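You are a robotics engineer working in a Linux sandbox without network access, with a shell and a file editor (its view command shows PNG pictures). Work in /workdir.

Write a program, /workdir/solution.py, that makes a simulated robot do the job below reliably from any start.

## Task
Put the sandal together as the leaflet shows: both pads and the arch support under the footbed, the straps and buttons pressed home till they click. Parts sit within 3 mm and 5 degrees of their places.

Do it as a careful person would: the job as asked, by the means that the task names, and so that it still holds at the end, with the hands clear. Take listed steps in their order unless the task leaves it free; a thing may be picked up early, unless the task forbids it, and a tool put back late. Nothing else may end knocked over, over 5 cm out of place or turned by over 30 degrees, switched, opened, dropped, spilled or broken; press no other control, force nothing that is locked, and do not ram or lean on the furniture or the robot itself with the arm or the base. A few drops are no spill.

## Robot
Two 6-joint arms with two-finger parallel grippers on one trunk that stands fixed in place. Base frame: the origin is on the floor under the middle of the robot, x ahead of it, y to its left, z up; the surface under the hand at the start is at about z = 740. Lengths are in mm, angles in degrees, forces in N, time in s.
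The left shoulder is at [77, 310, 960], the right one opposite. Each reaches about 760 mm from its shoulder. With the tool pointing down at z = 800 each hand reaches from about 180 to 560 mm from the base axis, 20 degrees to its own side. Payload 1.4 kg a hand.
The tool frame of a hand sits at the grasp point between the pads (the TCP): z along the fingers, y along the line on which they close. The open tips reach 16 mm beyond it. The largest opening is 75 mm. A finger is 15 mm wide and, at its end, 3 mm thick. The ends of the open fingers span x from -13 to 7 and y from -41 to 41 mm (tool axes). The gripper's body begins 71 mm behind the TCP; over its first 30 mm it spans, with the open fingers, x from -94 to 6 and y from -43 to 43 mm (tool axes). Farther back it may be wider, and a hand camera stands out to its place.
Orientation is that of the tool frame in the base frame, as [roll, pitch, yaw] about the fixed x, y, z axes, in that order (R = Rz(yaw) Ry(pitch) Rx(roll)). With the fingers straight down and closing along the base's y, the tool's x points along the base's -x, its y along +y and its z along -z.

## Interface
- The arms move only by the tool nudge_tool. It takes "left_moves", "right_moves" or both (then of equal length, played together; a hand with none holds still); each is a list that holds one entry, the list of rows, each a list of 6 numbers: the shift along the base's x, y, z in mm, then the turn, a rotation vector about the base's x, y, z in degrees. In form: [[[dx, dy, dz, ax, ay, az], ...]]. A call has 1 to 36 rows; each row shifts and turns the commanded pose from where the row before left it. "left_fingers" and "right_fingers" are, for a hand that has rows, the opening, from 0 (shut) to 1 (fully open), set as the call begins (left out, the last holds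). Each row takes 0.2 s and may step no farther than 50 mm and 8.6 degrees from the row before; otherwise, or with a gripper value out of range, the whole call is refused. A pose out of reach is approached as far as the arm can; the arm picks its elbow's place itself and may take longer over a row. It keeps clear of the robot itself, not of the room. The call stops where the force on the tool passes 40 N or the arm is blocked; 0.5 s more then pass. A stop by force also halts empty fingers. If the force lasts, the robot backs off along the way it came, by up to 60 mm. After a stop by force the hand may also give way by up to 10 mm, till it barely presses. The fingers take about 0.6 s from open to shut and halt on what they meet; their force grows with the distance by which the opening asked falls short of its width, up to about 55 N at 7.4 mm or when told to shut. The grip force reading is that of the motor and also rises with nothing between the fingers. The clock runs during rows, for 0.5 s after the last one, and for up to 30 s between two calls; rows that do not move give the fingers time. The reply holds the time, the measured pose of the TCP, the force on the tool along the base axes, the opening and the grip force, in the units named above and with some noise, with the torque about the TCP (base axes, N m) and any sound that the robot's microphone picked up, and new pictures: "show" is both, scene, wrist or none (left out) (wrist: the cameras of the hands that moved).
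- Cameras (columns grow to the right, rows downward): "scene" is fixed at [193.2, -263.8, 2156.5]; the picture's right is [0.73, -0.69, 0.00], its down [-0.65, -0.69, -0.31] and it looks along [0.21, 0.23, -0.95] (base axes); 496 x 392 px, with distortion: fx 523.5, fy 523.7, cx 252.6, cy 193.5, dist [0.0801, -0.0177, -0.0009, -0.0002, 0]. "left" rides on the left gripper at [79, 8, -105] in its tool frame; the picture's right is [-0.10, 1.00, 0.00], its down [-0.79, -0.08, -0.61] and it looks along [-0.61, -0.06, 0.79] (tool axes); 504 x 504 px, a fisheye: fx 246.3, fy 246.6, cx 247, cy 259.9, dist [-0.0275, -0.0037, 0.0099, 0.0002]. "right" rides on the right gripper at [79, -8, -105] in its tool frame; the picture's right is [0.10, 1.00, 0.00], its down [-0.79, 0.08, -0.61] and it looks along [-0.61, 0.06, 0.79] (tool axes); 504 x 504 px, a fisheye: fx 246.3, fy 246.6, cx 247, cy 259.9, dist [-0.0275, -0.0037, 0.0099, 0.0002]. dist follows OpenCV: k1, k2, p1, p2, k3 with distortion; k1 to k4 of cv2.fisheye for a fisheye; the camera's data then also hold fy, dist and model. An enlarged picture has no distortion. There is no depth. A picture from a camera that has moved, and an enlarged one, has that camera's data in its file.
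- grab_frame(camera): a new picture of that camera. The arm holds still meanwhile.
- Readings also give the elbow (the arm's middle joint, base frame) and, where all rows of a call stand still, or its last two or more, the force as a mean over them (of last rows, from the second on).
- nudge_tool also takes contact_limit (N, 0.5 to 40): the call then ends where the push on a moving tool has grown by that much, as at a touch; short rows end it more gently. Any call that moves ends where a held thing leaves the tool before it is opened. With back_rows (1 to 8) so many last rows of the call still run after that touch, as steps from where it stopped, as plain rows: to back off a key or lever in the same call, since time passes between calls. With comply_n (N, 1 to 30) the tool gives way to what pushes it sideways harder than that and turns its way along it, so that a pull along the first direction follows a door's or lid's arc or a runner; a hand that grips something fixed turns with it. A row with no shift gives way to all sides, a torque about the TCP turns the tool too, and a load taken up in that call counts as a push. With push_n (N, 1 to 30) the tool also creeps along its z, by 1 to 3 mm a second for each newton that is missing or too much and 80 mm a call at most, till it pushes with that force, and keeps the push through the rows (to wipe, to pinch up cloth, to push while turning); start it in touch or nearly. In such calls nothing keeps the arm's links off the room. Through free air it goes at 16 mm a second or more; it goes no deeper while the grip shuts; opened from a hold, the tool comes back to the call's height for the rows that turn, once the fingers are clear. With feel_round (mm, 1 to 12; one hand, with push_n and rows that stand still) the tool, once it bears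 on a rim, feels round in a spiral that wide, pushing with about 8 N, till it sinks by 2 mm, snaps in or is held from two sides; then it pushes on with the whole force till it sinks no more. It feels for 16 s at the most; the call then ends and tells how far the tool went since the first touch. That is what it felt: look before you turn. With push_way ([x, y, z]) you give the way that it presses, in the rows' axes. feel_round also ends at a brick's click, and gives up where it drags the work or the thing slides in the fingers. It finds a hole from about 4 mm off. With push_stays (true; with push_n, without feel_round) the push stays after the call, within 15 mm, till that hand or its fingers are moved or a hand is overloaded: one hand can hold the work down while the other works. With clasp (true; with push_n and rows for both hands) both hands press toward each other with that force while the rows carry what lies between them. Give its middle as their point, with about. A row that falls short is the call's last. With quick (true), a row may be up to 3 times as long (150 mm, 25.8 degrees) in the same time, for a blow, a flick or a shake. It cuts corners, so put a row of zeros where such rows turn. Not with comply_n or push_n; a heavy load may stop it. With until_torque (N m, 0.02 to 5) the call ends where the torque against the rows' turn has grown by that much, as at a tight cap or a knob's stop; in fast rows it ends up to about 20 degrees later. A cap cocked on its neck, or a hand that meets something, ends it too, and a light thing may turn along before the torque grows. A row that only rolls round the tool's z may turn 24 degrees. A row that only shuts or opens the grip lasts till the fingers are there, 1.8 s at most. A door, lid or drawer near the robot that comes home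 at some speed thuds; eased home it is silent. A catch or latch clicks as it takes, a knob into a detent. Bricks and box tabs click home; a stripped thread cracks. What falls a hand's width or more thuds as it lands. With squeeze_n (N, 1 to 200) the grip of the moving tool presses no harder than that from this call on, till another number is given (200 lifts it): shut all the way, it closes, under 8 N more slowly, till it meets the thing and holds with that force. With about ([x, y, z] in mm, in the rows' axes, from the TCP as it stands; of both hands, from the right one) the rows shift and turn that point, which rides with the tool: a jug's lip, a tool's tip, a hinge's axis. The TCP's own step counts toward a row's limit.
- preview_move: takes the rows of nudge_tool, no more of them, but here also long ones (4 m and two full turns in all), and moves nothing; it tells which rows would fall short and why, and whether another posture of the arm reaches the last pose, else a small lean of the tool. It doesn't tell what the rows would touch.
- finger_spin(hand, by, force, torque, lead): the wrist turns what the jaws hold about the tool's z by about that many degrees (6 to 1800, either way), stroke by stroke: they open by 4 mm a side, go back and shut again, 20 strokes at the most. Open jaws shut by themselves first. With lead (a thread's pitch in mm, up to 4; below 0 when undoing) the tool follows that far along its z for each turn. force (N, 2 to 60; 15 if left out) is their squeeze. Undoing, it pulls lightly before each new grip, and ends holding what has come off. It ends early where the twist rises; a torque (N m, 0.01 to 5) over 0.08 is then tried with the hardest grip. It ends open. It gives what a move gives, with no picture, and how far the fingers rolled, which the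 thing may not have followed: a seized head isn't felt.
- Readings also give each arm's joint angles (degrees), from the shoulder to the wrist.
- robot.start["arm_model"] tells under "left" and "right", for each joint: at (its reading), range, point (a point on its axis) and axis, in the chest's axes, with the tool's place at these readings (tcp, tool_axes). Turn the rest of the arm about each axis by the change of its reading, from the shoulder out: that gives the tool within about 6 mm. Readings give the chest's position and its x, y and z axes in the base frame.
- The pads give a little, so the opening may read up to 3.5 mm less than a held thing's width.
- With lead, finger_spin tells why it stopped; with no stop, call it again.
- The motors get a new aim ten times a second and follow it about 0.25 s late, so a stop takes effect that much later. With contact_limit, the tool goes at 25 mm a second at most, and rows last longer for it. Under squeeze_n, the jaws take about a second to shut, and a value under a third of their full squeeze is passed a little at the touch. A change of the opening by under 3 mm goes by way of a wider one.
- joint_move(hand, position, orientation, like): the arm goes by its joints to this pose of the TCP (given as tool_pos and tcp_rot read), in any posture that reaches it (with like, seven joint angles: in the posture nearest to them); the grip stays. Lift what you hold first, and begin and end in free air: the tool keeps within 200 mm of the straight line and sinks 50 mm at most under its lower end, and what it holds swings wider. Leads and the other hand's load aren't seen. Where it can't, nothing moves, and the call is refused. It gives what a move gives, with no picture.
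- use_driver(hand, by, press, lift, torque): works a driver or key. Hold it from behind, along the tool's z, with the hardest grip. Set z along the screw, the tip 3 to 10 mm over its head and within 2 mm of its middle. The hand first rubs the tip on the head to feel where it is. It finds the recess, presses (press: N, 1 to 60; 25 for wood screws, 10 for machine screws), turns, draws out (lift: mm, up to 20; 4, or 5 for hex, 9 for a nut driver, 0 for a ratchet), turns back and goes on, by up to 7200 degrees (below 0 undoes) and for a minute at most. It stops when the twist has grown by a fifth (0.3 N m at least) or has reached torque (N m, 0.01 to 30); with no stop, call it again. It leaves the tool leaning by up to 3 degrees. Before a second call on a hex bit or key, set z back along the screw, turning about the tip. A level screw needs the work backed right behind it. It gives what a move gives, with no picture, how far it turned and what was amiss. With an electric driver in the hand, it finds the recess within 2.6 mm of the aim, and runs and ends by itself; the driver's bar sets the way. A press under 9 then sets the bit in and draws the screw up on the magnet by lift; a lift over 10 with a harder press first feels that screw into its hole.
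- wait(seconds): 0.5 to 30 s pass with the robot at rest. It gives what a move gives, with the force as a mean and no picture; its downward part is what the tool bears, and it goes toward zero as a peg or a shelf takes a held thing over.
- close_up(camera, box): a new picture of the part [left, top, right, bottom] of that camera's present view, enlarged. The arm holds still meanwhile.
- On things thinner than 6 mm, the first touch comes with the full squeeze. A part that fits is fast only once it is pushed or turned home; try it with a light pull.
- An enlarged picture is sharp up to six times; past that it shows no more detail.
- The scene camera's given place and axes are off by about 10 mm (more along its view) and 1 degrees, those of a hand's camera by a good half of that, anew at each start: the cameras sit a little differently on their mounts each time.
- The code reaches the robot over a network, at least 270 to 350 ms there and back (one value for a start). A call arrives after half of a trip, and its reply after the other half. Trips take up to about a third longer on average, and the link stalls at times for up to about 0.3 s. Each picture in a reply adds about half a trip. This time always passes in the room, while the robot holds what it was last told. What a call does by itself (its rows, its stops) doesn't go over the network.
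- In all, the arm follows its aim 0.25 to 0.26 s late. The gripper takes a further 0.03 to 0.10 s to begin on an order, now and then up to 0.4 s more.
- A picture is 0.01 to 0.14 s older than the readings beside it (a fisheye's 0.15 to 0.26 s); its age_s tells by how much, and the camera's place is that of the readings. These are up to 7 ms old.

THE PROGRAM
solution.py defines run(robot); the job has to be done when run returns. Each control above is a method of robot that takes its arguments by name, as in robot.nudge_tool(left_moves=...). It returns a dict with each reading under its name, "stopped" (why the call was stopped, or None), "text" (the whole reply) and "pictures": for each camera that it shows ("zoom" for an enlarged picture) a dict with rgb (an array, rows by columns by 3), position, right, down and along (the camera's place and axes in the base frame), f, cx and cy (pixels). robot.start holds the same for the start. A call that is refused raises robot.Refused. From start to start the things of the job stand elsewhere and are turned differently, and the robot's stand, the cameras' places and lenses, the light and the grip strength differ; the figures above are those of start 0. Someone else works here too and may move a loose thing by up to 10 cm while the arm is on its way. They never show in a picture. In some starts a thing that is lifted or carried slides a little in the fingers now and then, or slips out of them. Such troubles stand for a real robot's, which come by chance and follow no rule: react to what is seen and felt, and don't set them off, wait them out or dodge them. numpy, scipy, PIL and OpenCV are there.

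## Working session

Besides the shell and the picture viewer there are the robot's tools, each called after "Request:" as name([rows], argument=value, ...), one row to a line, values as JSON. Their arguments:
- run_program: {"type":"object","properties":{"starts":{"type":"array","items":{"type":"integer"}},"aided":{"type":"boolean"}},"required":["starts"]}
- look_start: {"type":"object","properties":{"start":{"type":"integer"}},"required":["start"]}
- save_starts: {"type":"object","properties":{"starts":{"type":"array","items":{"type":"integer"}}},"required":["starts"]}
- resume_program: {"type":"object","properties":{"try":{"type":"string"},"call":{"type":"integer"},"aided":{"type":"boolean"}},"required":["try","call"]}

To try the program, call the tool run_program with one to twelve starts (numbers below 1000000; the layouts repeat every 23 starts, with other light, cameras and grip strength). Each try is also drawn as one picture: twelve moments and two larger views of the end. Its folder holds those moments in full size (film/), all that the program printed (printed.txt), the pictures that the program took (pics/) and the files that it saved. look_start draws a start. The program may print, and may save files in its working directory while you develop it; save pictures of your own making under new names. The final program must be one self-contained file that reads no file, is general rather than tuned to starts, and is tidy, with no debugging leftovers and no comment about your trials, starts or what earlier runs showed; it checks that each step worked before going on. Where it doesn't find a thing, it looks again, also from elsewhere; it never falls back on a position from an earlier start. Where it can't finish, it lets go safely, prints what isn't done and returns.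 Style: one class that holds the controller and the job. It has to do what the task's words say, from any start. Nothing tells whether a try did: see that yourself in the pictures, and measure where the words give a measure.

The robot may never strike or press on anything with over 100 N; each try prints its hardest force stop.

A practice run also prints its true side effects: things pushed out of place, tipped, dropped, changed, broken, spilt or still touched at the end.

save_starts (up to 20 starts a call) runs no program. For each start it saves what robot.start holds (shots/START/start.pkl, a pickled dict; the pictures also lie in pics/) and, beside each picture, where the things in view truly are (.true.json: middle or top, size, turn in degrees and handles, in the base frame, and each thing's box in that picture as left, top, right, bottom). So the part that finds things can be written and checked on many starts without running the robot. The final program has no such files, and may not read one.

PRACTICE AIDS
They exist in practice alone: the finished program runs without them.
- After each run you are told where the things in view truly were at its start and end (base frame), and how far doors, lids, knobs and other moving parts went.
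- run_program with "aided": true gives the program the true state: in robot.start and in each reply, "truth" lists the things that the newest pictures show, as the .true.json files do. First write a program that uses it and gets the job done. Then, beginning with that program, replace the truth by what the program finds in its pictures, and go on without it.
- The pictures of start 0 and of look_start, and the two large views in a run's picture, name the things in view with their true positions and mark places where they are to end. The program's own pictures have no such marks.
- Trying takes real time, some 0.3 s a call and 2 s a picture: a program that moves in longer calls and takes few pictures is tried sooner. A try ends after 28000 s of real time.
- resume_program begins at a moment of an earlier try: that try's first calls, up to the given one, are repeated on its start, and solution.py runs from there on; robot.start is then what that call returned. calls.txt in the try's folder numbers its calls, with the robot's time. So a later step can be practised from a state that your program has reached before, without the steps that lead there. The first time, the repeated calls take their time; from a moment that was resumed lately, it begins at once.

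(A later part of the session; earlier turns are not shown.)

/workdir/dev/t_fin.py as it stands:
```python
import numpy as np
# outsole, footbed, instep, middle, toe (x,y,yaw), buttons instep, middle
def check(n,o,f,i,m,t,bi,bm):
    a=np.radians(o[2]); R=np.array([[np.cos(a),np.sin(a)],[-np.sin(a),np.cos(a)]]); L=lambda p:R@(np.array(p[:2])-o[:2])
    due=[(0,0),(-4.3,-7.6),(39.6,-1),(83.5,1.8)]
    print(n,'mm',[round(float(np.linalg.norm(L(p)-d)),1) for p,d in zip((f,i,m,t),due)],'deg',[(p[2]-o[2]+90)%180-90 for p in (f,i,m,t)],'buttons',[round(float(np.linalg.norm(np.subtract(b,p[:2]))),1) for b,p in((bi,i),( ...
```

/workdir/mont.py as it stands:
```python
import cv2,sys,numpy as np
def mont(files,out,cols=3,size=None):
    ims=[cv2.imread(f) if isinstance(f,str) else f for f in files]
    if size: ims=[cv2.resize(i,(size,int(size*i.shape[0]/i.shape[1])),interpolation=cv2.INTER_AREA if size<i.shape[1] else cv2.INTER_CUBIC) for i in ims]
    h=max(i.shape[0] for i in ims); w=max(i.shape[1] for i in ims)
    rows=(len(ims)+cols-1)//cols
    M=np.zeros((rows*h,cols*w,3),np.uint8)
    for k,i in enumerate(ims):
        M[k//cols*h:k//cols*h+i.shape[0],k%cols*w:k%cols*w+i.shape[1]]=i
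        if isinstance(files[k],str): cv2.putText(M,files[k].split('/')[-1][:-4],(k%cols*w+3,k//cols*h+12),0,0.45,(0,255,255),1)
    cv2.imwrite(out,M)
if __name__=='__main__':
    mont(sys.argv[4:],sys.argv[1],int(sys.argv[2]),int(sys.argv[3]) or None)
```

View /workdir/runs/036_start333/film.png

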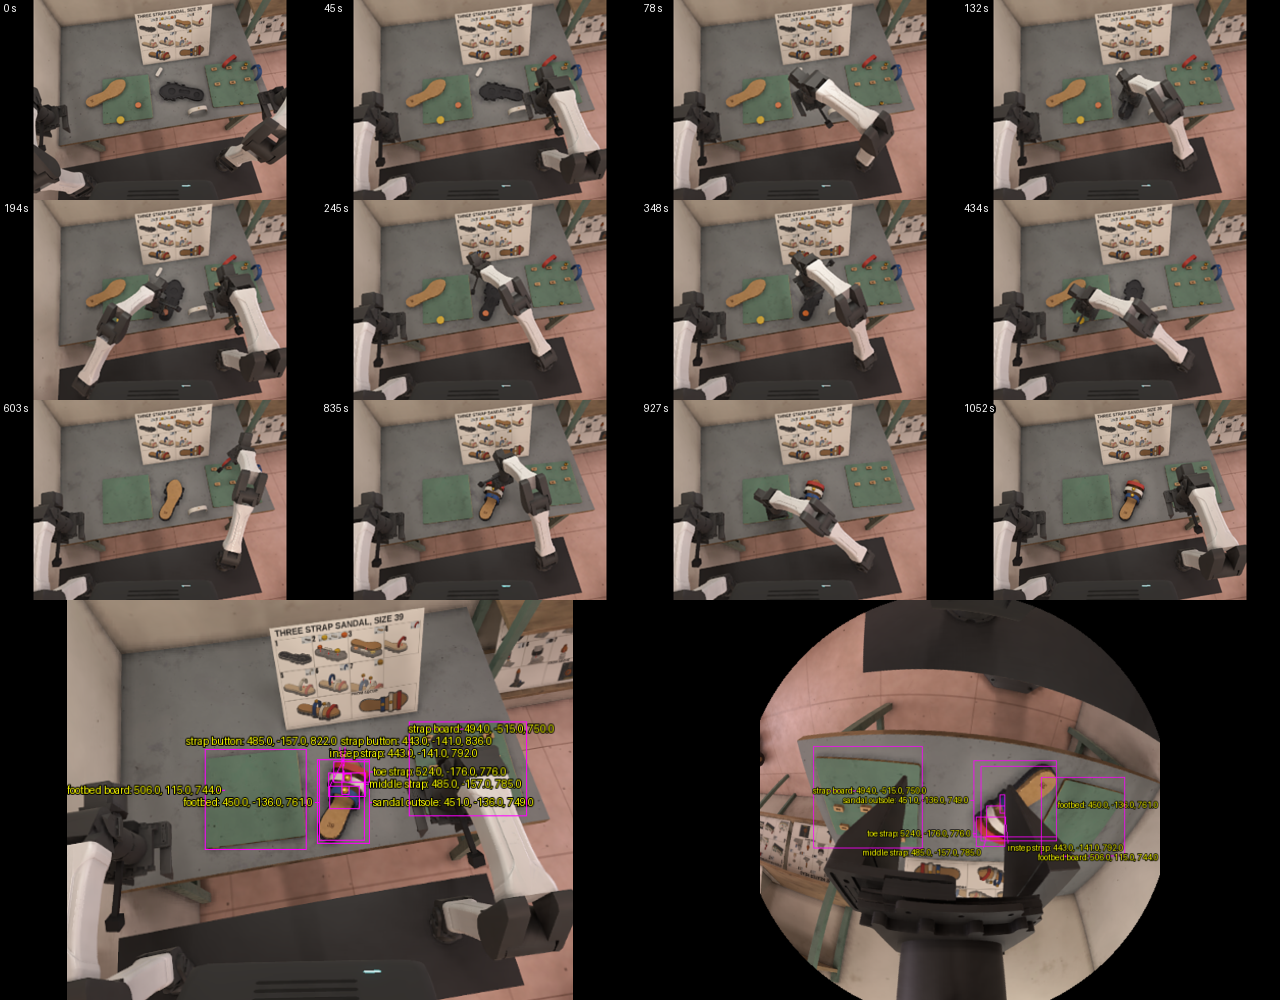

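View /workdir/runs/036_start335/film.png

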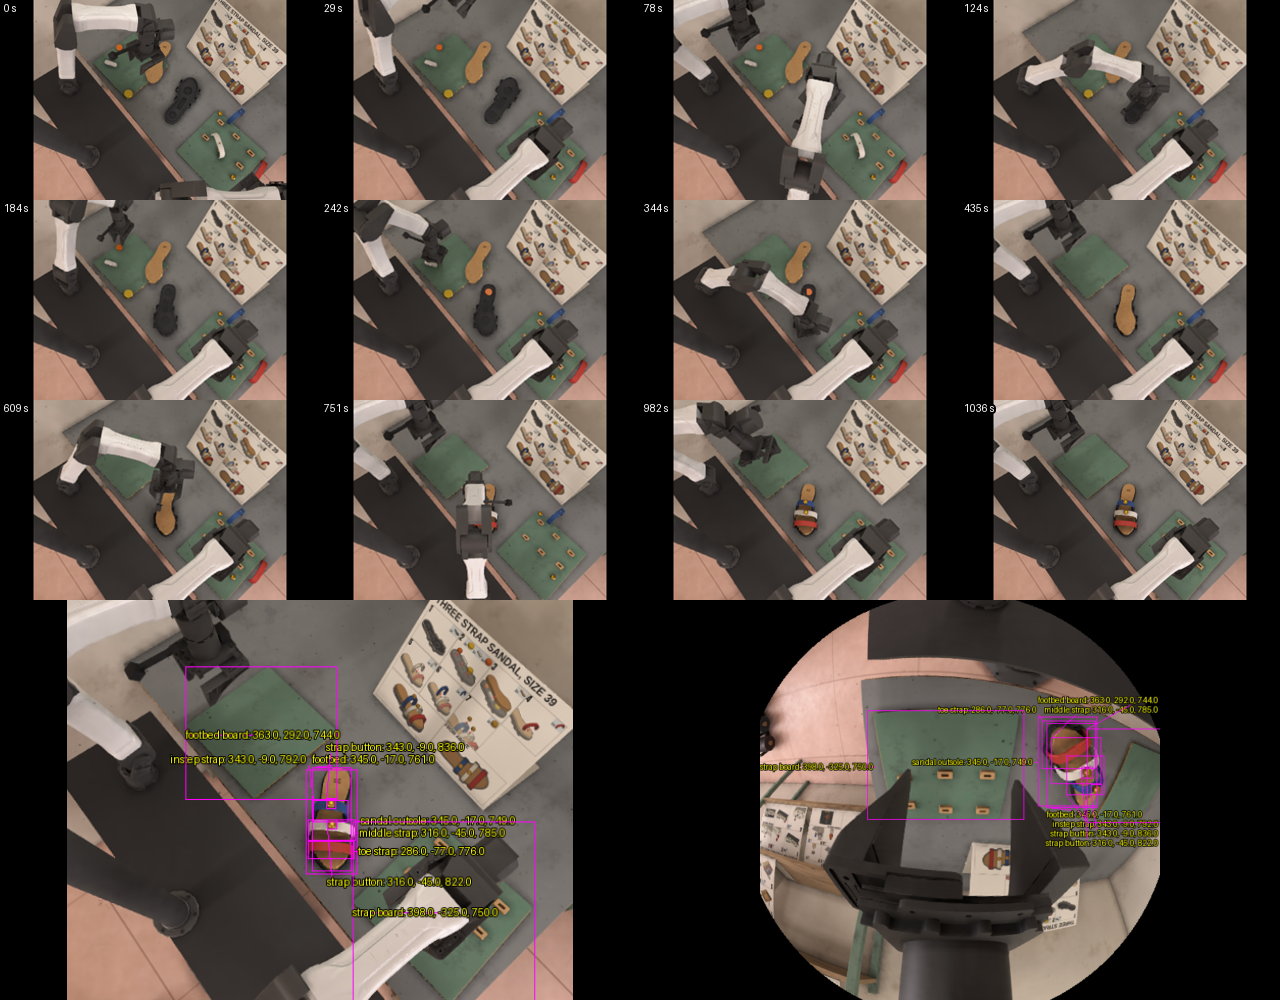

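Request:
run_program(starts=[338,339,340,341,342,343,344,345])

```text
start 338: the program ran to its end; ended at 1410 s after 594 calls; force stops 0; side effects: none; picture: runs/037_start338/film.png
truly, at the start (base frame, mm): sandal outsole middle [672.0, -148.0, 749.0], turned -81.0 degrees; heel pad middle [373.0, 65.0, 747.0], turned -83.0 degrees; ball pad middle [406.0, -89.0, 747.0], turned 0.0 degrees; arch support middle [487.0, 0.0, 747.0], turned 176.0 degrees; footbed middle [584.0, 240.0, 758.0], turned -60.0 degrees; instep strap middle [457.0, -600.0, 783.0], turned 88.0 degrees; middle strap middle [551.0, -481.0, 785.0], turned 103.0 degrees; toe strap middle [503.0, -191.0, 766.0], turned 41.0 degrees; strap button middle [518.0, -419.0, 755.0], turned -9.0 degrees; strap button middle [433.0, -461.0, 755.0], turned -19.0 degrees; footbed board middle [538.0, 158.0, 744.0], turned -90.0 degrees; strap board middle [543.0, -457.0, 750.0], turned -94.0 degrees
truly, at the end (base frame, mm): sandal outsole middle [452.0, -136.0, 749.0], turned -60.0 degrees; footbed middle [453.0, -136.0, 761.0], turned -60.0 degrees; instep strap middle [443.0, -136.0, 792.0], turned 119.0 degrees; middle strap middle [471.0, -171.0, 785.0], turned 119.0 degrees; toe strap middle [495.0, -208.0, 776.0], turned 120.0 degrees; strap button middle [471.0, -171.0, 822.0], turned -11.0 degrees; strap button middle [443.0, -136.0, 836.0], turned -47.0 degrees; footbed board middle [538.0, 158.0, 744.0], turned -90.0 degrees; strap board middle [543.0, -457.0, 750.0], turned -94.0 degrees
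Setback: the outsole has slipped out of the right hand.
Setback: no hand can take the footbed to its place.
The sandal is put together.

start 339: the program ran to its end; ended at 891 s after 401 calls; force stops 0; side effects: none; picture: runs/037_start339/film.png
truly, at the start (base frame, mm): sandal outsole middle [551.0, -47.0, 749.0], turned 40.0 degrees; heel pad middle [437.0, 356.0, 756.0], turned -11.0 degrees; ball pad middle [367.0, 330.0, 756.0], turned 42.0 degrees; arch support middle [622.0, 150.0, 753.0], turned 49.0 degrees; footbed middle [531.0, 258.0, 758.0], turned -92.0 degrees; instep strap middle [434.0, -475.0, 792.0], turned 89.0 degrees; middle strap middle [654.0, -264.0, 780.0], turned -139.0 degrees; toe strap middle [509.0, -295.0, 775.0], turned -45.0 degrees; strap button middle [329.0, -407.0, 746.0], turned -87.0 degrees; strap button middle [326.0, -142.0, 746.0], turned -48.0 degrees; footbed board middle [477.0, 262.0, 744.0], turned -94.0 degrees; strap board middle [515.0, -357.0, 750.0], turned -80.0 degrees
truly, at the end (base frame, mm): sandal outsole middle [434.0, -58.0, 749.0], turned -45.0 degrees; footbed middle [433.0, -58.0, 761.0], turned -45.0 degrees; instep strap middle [426.0, -61.0, 792.0], turned 135.0 degrees; middle strap middle [462.0, -87.0, 785.0], turned -45.0 degrees; toe strap middle [495.0, -116.0, 776.0], turned -45.0 degrees; strap button middle [462.0, -87.0, 822.0], turned -129.0 degrees; strap button middle [426.0, -61.0, 836.0], turned -39.0 degrees; footbed board middle [477.0, 262.0, 744.0], turned -94.0 degrees; strap board middle [515.0, -357.0, 750.0], turned -80.0 degrees
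The sandal is put together.

start 340: the program ran to its end; ended at 1179 s after 513 calls; force stops 0; side effects: none; picture: runs/037_start340/film.png
truly, at the start (base frame, mm): sandal outsole middle [585.0, 0.0, 749.0], turned -89.0 degrees; heel pad middle [386.0, 519.0, 747.0], turned -80.0 degrees; ball pad middle [409.0, 162.0, 756.0], turned -22.0 degrees; arch support middle [502.0, 414.0, 756.0], turned -29.0 degrees; footbed middle [620.0, 291.0, 758.0], turned 86.0 degrees; instep strap middle [635.0, -292.0, 758.0], turned 175.0 degrees; middle strap middle [477.0, -180.0, 780.0], turned 164.0 degrees; toe strap middle [439.0, -450.0, 771.0], turned -108.0 degrees; strap button middle [417.0, -69.0, 746.0], turned 2.0 degrees; strap button middle [340.0, -242.0, 751.0], turned 69.0 degrees; footbed board middle [482.0, 297.0, 744.0], turned -89.0 degrees; strap board middle [482.0, -309.0, 750.0], turned -95.0 degrees
truly, at the end (base frame, mm): sandal outsole middle [450.0, 28.0, 749.0], turned -166.0 degrees; footbed middle [450.0, 27.0, 761.0], turned -166.0 degrees; instep strap middle [453.0, 36.0, 792.0], turned 14.0 degrees; middle strap middle [412.0, 19.0, 785.0], turned -166.0 degrees; toe strap middle [370.0, 6.0, 776.0], turned 14.0 degrees; strap button middle [453.0, 36.0, 836.0], turned 15.0 degrees; strap button middle [412.0, 19.0, 822.0], turned -41.0 degrees; footbed board middle [480.0, 298.0, 744.0], turned -88.0 degrees; strap board middle [482.0, -309.0, 750.0], turned -95.0 degrees
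The sandal is put together.

start 341: the program ran to its end; ended at 903 s after 404 calls; force stops 0; side effects: none; picture: runs/037_start341/film.png
truly, at the start (base frame, mm): sandal outsole middle [542.0, -245.0, 749.0], turned -98.0 degrees; heel pad middle [375.0, -101.0, 747.0], turned -42.0 degrees; ball pad middle [381.0, 175.0, 756.0], turned -75.0 degrees; arch support middle [336.0, 20.0, 756.0], turned -4.0 degrees; footbed middle [527.0, 74.0, 758.0], turned 62.0 degrees; instep strap middle [272.0, -410.0, 783.0], turned -178.0 degrees; middle strap middle [411.0, -449.0, 780.0], turned -156.0 degrees; toe strap middle [389.0, -227.0, 766.0], turned -59.0 degrees; strap button middle [280.0, -542.0, 746.0], turned 7.0 degrees; strap button middle [324.0, -687.0, 755.0], turned 145.0 degrees; footbed board middle [458.0, 113.0, 744.0], turned -100.0 degrees; strap board middle [451.0, -589.0, 750.0], turned -91.0 degrees; sandal leaflet middle [779.0, -272.0, 873.0], turned -101.0 degrees
truly, at the end (base frame, mm): sandal outsole middle [503.0, -207.0, 749.0], turned 105.0 degrees; heel pad middle [525.0, -294.0, 753.0], turned -132.0 degrees; ball pad middle [487.0, -152.0, 753.0], turned 168.0 degrees; arch support middle [514.0, -220.0, 753.0], turned -75.0 degrees; footbed middle [503.0, -207.0, 761.0], turned 105.0 degrees; instep strap middle [511.0, -209.0, 792.0], turned -75.0 degrees; middle strap middle [493.0, -169.0, 785.0], turned -75.0 degrees; toe strap middle [479.0, -127.0, 776.0], turned -75.0 degrees; strap button middle [493.0, -169.0, 822.0], turned 115.0 degrees; strap button middle [511.0, -209.0, 836.0], turned -174.0 degrees; footbed board middle [458.0, 113.0, 744.0], turned -100.0 degrees; strap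 board middle [451.0, -589.0, 750.0], turned -91.0 degrees
Setback: the outsole is not where it was seen.
The sandal is put together.

start 342: the program ran to its end; ended at 1533 s after 656 calls; force stops 0; side effects: none; picture: runs/037_start342/film.png
truly, at the start (base frame, mm): sandal outsole middle [446.0, -59.0, 749.0], turned -78.0 degrees; heel pad middle [288.0, -27.0, 747.0], turned -165.0 degrees; ball pad middle [446.0, 306.0, 756.0], turned 116.0 degrees; arch support middle [474.0, 227.0, 751.0], turned 96.0 degrees; footbed middle [345.0, 303.0, 758.0], turned 93.0 degrees; instep strap middle [255.0, -410.0, 792.0], turned -36.0 degrees; middle strap middle [506.0, -272.0, 776.0], turned 166.0 degrees; toe strap middle [268.0, -236.0, 771.0], turned -39.0 degrees; strap button middle [485.0, -392.0, 751.0], turned 127.0 degrees; strap button middle [190.0, -383.0, 751.0], turned -17.0 degrees; footbed board middle [320.0, 303.0, 744.0], turned -90.0 degrees; strap board middle [338.0, -362.0, 750.0], turned -90.0 degrees; sandal leaflet middle [660.0, -33.0, 873.0], turned -87.0 degrees
truly, at the end (base frame, mm): sandal outsole middle [446.0, -60.0, 749.0], turned -78.0 degrees; footbed middle [447.0, -59.0, 761.0], turned -78.0 degrees; instep strap middle [438.0, -57.0, 792.0], turned -78.0 degrees; middle strap middle [454.0, -99.0, 785.0], turned 102.0 degrees; toe strap middle [465.0, -142.0, 776.0], turned -78.0 degrees; strap button middle [454.0, -99.0, 822.0], turned -115.0 degrees; strap button middle [438.0, -57.0, 836.0], turned -71.0 degrees; footbed board middle [320.0, 303.0, 744.0], turned -90.0 degrees; strap board middle [337.0, -362.0, 750.0], turned -90.0 degrees
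Setback: the heel pad does not sit in its place.
Setback: the arch support has slipped out of the left hand.
Setback: the fingers have missed the button of the middle strap.
Setback: the right arm cannot go there.
Setback: the button of the instep strap has slipped out of the right hand.
Setback: stopped in row 1 (right hand): the held thing left the tool; the commanded pose is now the measured one.
The sandal is put together.

start 343: the program ran to its end; ended at 875 s after 374 calls; force stops 0; side effects: none; picture: runs/037_start343/film.png
truly, at the start (base frame, mm): sandal outsole middle [470.0, -118.0, 749.0], turned -91.0 degrees; heel pad middle [298.0, 406.0, 747.0], turned -112.0 degrees; ball pad middle [347.0, 277.0, 756.0], turned 106.0 degrees; arch support middle [255.0, 262.0, 756.0], turned 179.0 degrees; footbed middle [525.0, 169.0, 757.0], turned -105.0 degrees; instep strap middle [401.0, -422.0, 792.0], turned -164.0 degrees; middle strap middle [496.0, -564.0, 780.0], turned -112.0 degrees; toe strap middle [348.0, -530.0, 771.0], turned 179.0 degrees; strap button middle [224.0, -122.0, 746.0], turned -56.0 degrees; strap button middle [301.0, -517.0, 755.0], turned -36.0 degrees; strap board middle [363.0, -424.0, 750.0], turned -88.0 degrees; footbed board middle [378.0, 198.0, 744.0], turned -93.0 degrees
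truly, at the end (base frame, mm): sandal outsole middle [337.0, -34.0, 749.0], turned -29.0 degrees; footbed middle [338.0, -33.0, 761.0], turned -29.0 degrees; instep strap middle [330.0, -38.0, 792.0], turned -29.0 degrees; middle strap middle [371.0, -54.0, 785.0], turned -29.0 degrees; toe strap middle [411.0, -73.0, 776.0], turned -29.0 degrees; strap button middle [371.0, -54.0, 822.0], turned 42.0 degrees; strap button middle [330.0, -38.0, 836.0], turned -52.0 degrees; footbed board middle [378.0, 198.0, 744.0], turned -93.0 degrees; strap board middle [363.0, -424.0, 750.0], turned -88.0 degrees
The sandal is put together.

start 344: the program ran to its end; ended at 1014 s after 454 calls; force stops 0; side effects: none; picture: runs/037_start344/film.png
truly, at the start (base frame, mm): sandal outsole middle [540.0, -53.0, 749.0], turned -91.0 degrees; heel pad middle [350.0, -38.0, 747.0], turned -163.0 degrees; ball pad middle [336.0, 46.0, 747.0], turned 151.0 degrees; arch support middle [410.0, 182.0, 756.0], turned 102.0 degrees; footbed middle [580.0, 252.0, 758.0], turned 61.0 degrees; instep strap middle [344.0, -386.0, 792.0], turned 175.0 degrees; middle strap middle [453.0, -440.0, 785.0], turned -161.0 degrees; toe strap middle [364.0, -237.0, 771.0], turned 20.0 degrees; strap button middle [428.0, -533.0, 746.0], turned 174.0 degrees; strap button middle [586.0, -373.0, 751.0], turned 51.0 degrees; strap board middle [438.0, -362.0, 750.0], turned -90.0 degrees; footbed board middle [467.0, 266.0, 744.0], turned -99.0 degrees
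truly, at the end (base frame, mm): sandal outsole middle [469.0, -52.0, 749.0], turned -87.0 degrees; footbed middle [469.0, -52.0, 761.0], turned -88.0 degrees; instep strap middle [461.0, -48.0, 792.0], turned -87.0 degrees; middle strap middle [470.0, -92.0, 785.0], turned -87.0 degrees; toe strap middle [475.0, -136.0, 776.0], turned -87.0 degrees; strap button middle [470.0, -92.0, 822.0], turned 141.0 degrees; strap button middle [461.0, -48.0, 836.0], turned 144.0 degrees; strap board middle [438.0, -362.0, 750.0], turned -90.0 degrees; footbed board middle [467.0, 266.0, 744.0], turned -99.0 degrees
Setback: the outsole is not where it was seen.
The sandal is put together.

start 345: the program ran to its end; ended at 1406 s after 596 calls; force stops 0; side effects: none; picture: runs/037_start345/film.png
truly, at the start (base frame, mm): sandal outsole middle [620.0, -55.0, 749.0], turned -93.0 degrees; heel pad middle [669.0, 268.0, 756.0], turned -96.0 degrees; ball pad middle [475.0, 54.0, 747.0], turned -180.0 degrees; arch support middle [499.0, 393.0, 756.0], turned -149.0 degrees; footbed middle [591.0, 300.0, 758.0], turned -93.0 degrees; instep strap middle [492.0, -323.0, 792.0], turned -166.0 degrees; middle strap middle [475.0, -85.0, 776.0], turned 164.0 degrees; toe strap middle [695.0, -385.0, 766.0], turned -178.0 degrees; strap button middle [483.0, -243.0, 755.0], turned 9.0 degrees; strap button middle [458.0, -178.0, 746.0], turned -131.0 degrees; strap board middle [530.0, -357.0, 750.0], turned -92.0 degrees; footbed board middle [536.0, 305.0, 744.0], turned -95.0 degrees
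truly, at the end (base frame, mm): sandal outsole middle [457.0, -58.0, 749.0], turned -59.0 degrees; footbed middle [458.0, -58.0, 761.0], turned -59.0 degrees; instep strap middle [449.0, -58.0, 792.0], turned -60.0 degrees; middle strap middle [477.0, -92.0, 785.0], turned 121.0 degrees; toe strap middle [502.0, -129.0, 776.0], turned 121.0 degrees; strap button middle [449.0, -58.0, 836.0], turned 99.0 degrees; strap button middle [477.0, -92.0, 822.0], turned -117.0 degrees; strap board middle [530.0, -357.0, 750.0], turned -92.0 degrees; footbed board middle [536.0, 305.0, 744.0], turned -95.0 degrees
Setback: the toe strap is not where it was seen.
The sandal is put together.
```

```bash
cd /workdir; python - <<'EOF'
exec(open('dev/t_fin.py').read())
check(338,(452,-136,-60),(453,-136,-60),(443,-136,119),(471,-171,119),(495,-208,120),(443,-136),(471,-171))
check(339,(434,-58,-45),(433,-58,-45),(426,-61,135),(462,-87,-45),(495,-116,-45),(426,-61),(462,-87))
check(340,(450,28,-166),(450,27,-166),(453,36,14),(412,19,-166),(370,6,14),(453,36),(412,19))
check(341,(503,-207,105),(503,-207,105),(511,-209,-75),(493,-169,-75),(479,-127,-75),(511,-209),(493,-169))
check(342,(446,-60,-78),(447,-59,-78),(438,-57,-78),(454,-99,102),(465,-142,-78),(438,-57),(454,-99))
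check(343,(337,-34,-29),(338,-33,-29),(330,-38,-29),(371,-54,-29),(411,-73,-29),(330,-38),(371,-54))
check(344,(469,-52,-87),(469,-52,-88),(461,-48,-87),(470,-92,-87),(475,-136,-87),(461,-48),(470,-92))
check(345,(457,-58,-59),(458,-58,-59),(449,-58,-60),(477,-92,121),(502,-129,121),(449,-58),(477,-92))
EOF
cat > dev/t_pads.py <<'EOF'
# last enlarged picture with the heel pad / the ball pad in its middle, for each run
import sys,glob,os,cv2,numpy as np
sys.path.insert(0,'/workdir')
from mont import mont
ims=[]
for d in sorted(sum((glob.glob('/workdir/runs/'+g) for g in sys.argv[1:]),[])):
    last={}
    for f in sorted(glob.glob(d+'/pics/*zoom*.png'),key=lambda f:int(os.path.basename(f).split('_')[0])):
        a=cv2.imread(f); s=cv2.resize(a,(100,100),interpolation=cv2.INTER_AREA).astype(float)+3; r=np.hypot(*(np.indices((100,100))-49.5))
        c=np.median(s[r<11],0); ring=s[(r>20)&(r<26)]; sat=np.median(np.log(ring.max(1)/ring.min(1))); rg,gb=np.log(c[2]/c[1]),np.log(c[1]/c[0])
        if np.median(ring)<85 and sat<0.3:
            if rg>0.45 and gb>0.5: last['heel']=f
            elif 0.03<rg<0.36 and gb>0.75: last['ball']=f
    for k in 'heel','ball':
        a=np.clip(cv2.imread(last[k])*1.4,0,255).astype('uint8') if k in last else np.zeros((504,504,3),'uint8'); cv2.putText(a,d[-3:]+' '+os.path.basename(last.get(k,'none')).split('_')[0],(5,45),0,1.5,(0,255,0),3); ims.append(a)
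mont(ims,'/workdir/pics/a.png',8,190)
EOF
python dev/t_pads.py '036_*' '037_*'
```

```text
338 mm [1.0, 0.3, 0.2, 0.7] deg [0, -1, -1, 0] buttons [0.0, 0.0]
339 mm [1.0, 0.8, 0.8, 0.7] deg [0, 0, 0, 0] buttons [0.0, 0.0]
340 mm [1.0, 0.8, 0.8, 0.6] deg [0, 0, 0, 0] buttons [0.0, 0.0]
341 mm [0.0, 0.5, 0.9, 0.7] deg [0, 0, 0, 0] buttons [0.0, 0.0]
342 mm [1.4, 0.5, 0.7, 0.7] deg [0, 0, 0, 0] buttons [0.0, 0.0]
343 mm [1.4, 0.7, 0.2, 0.1] deg [0, 0, 0, 0] buttons [0.0, 0.0]
344 mm [0.0, 0.2, 0.4, 0.7] deg [-1, 0, 0, 0] buttons [0.0, 0.0]
345 mm [1.0, 0.8, 0.7, 0.6] deg [0, -1, 0, 0] buttons [0.0, 0.0]
```

View /workdir/pics/a.png

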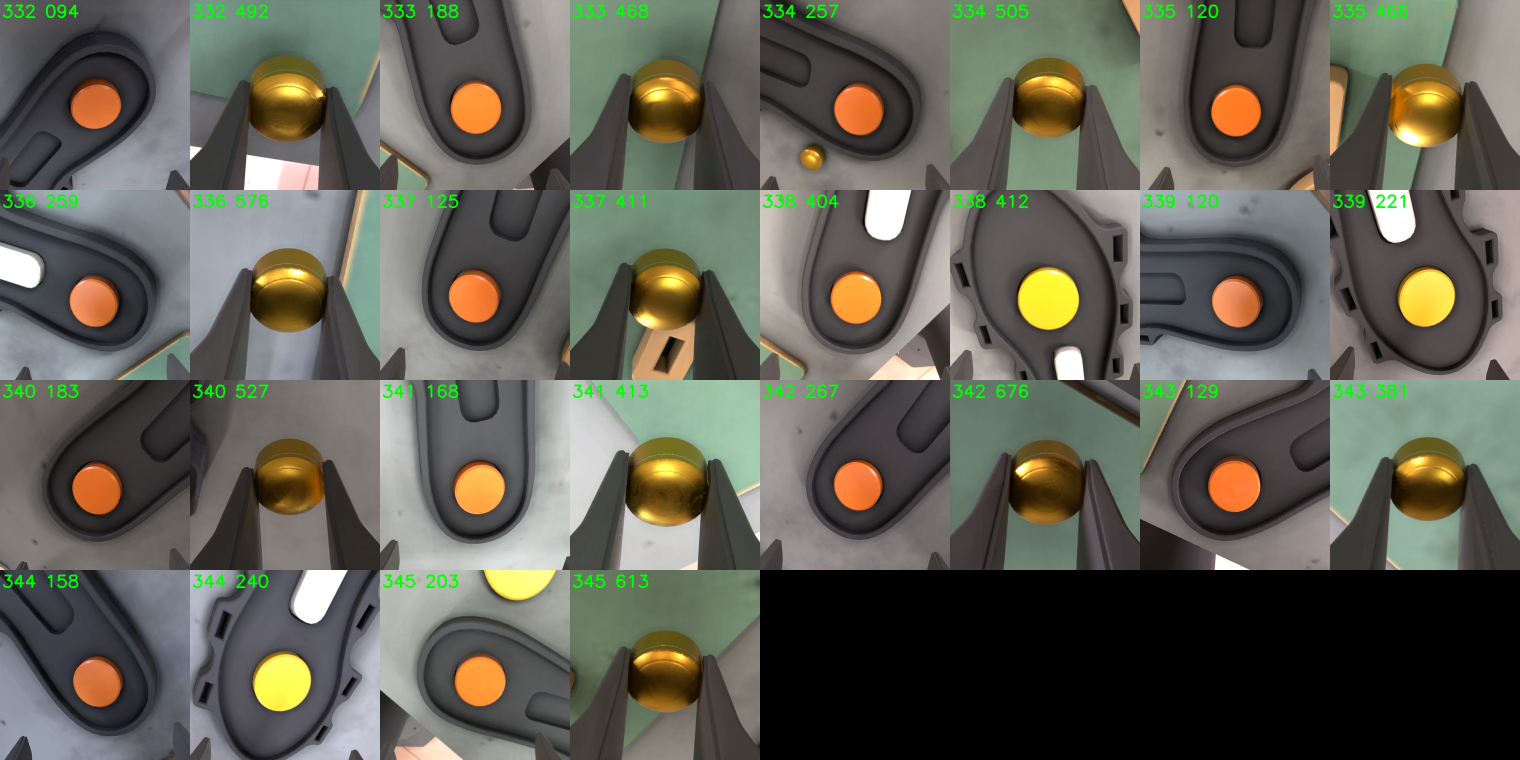

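```bash
cd /workdir; sed -i "s/if np.median(ring)<85 and sat<0.3:/if np.median(ring)<85 and sat<0.3 and np.log(s[r<10][:,1]).std()<0.09:/" dev/t_pads.py; python dev/t_pads.py '036_*' '037_*'
```

```text
(no output)
```

View /workdir/pics/a.png

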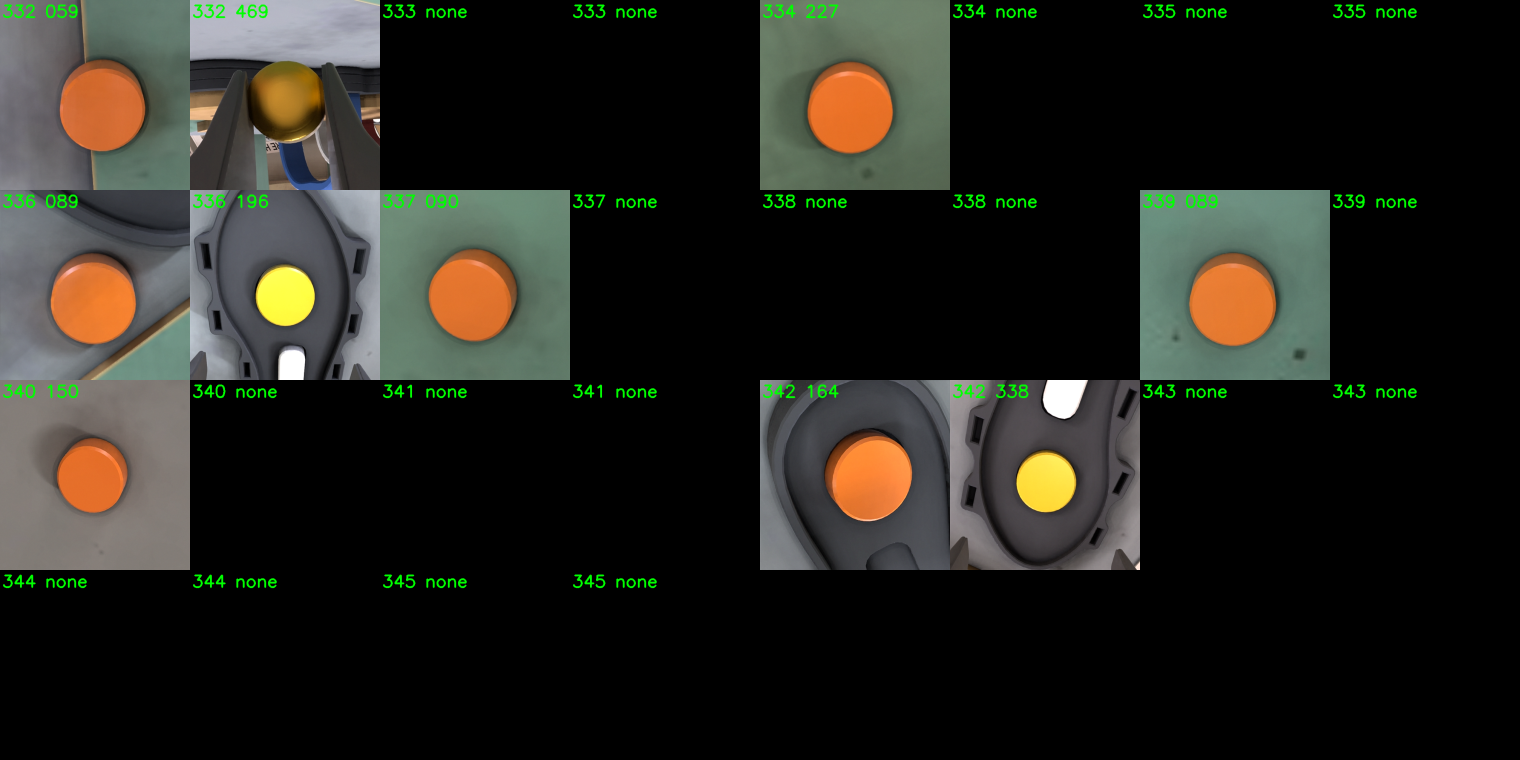

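```bash
cd /workdir; sed -i "s/np.indices((100,100))-49.5/np.indices((100,100))-np.reshape([56,49.5],(2,1,1))/; s/s\[r<10\]\[:,1\]).std()<0.09/s[r<9][:,1]).std()<0.06/" dev/t_pads.py; python dev/t_pads.py '036_*' '037_*'
```

```text
(no output)
```

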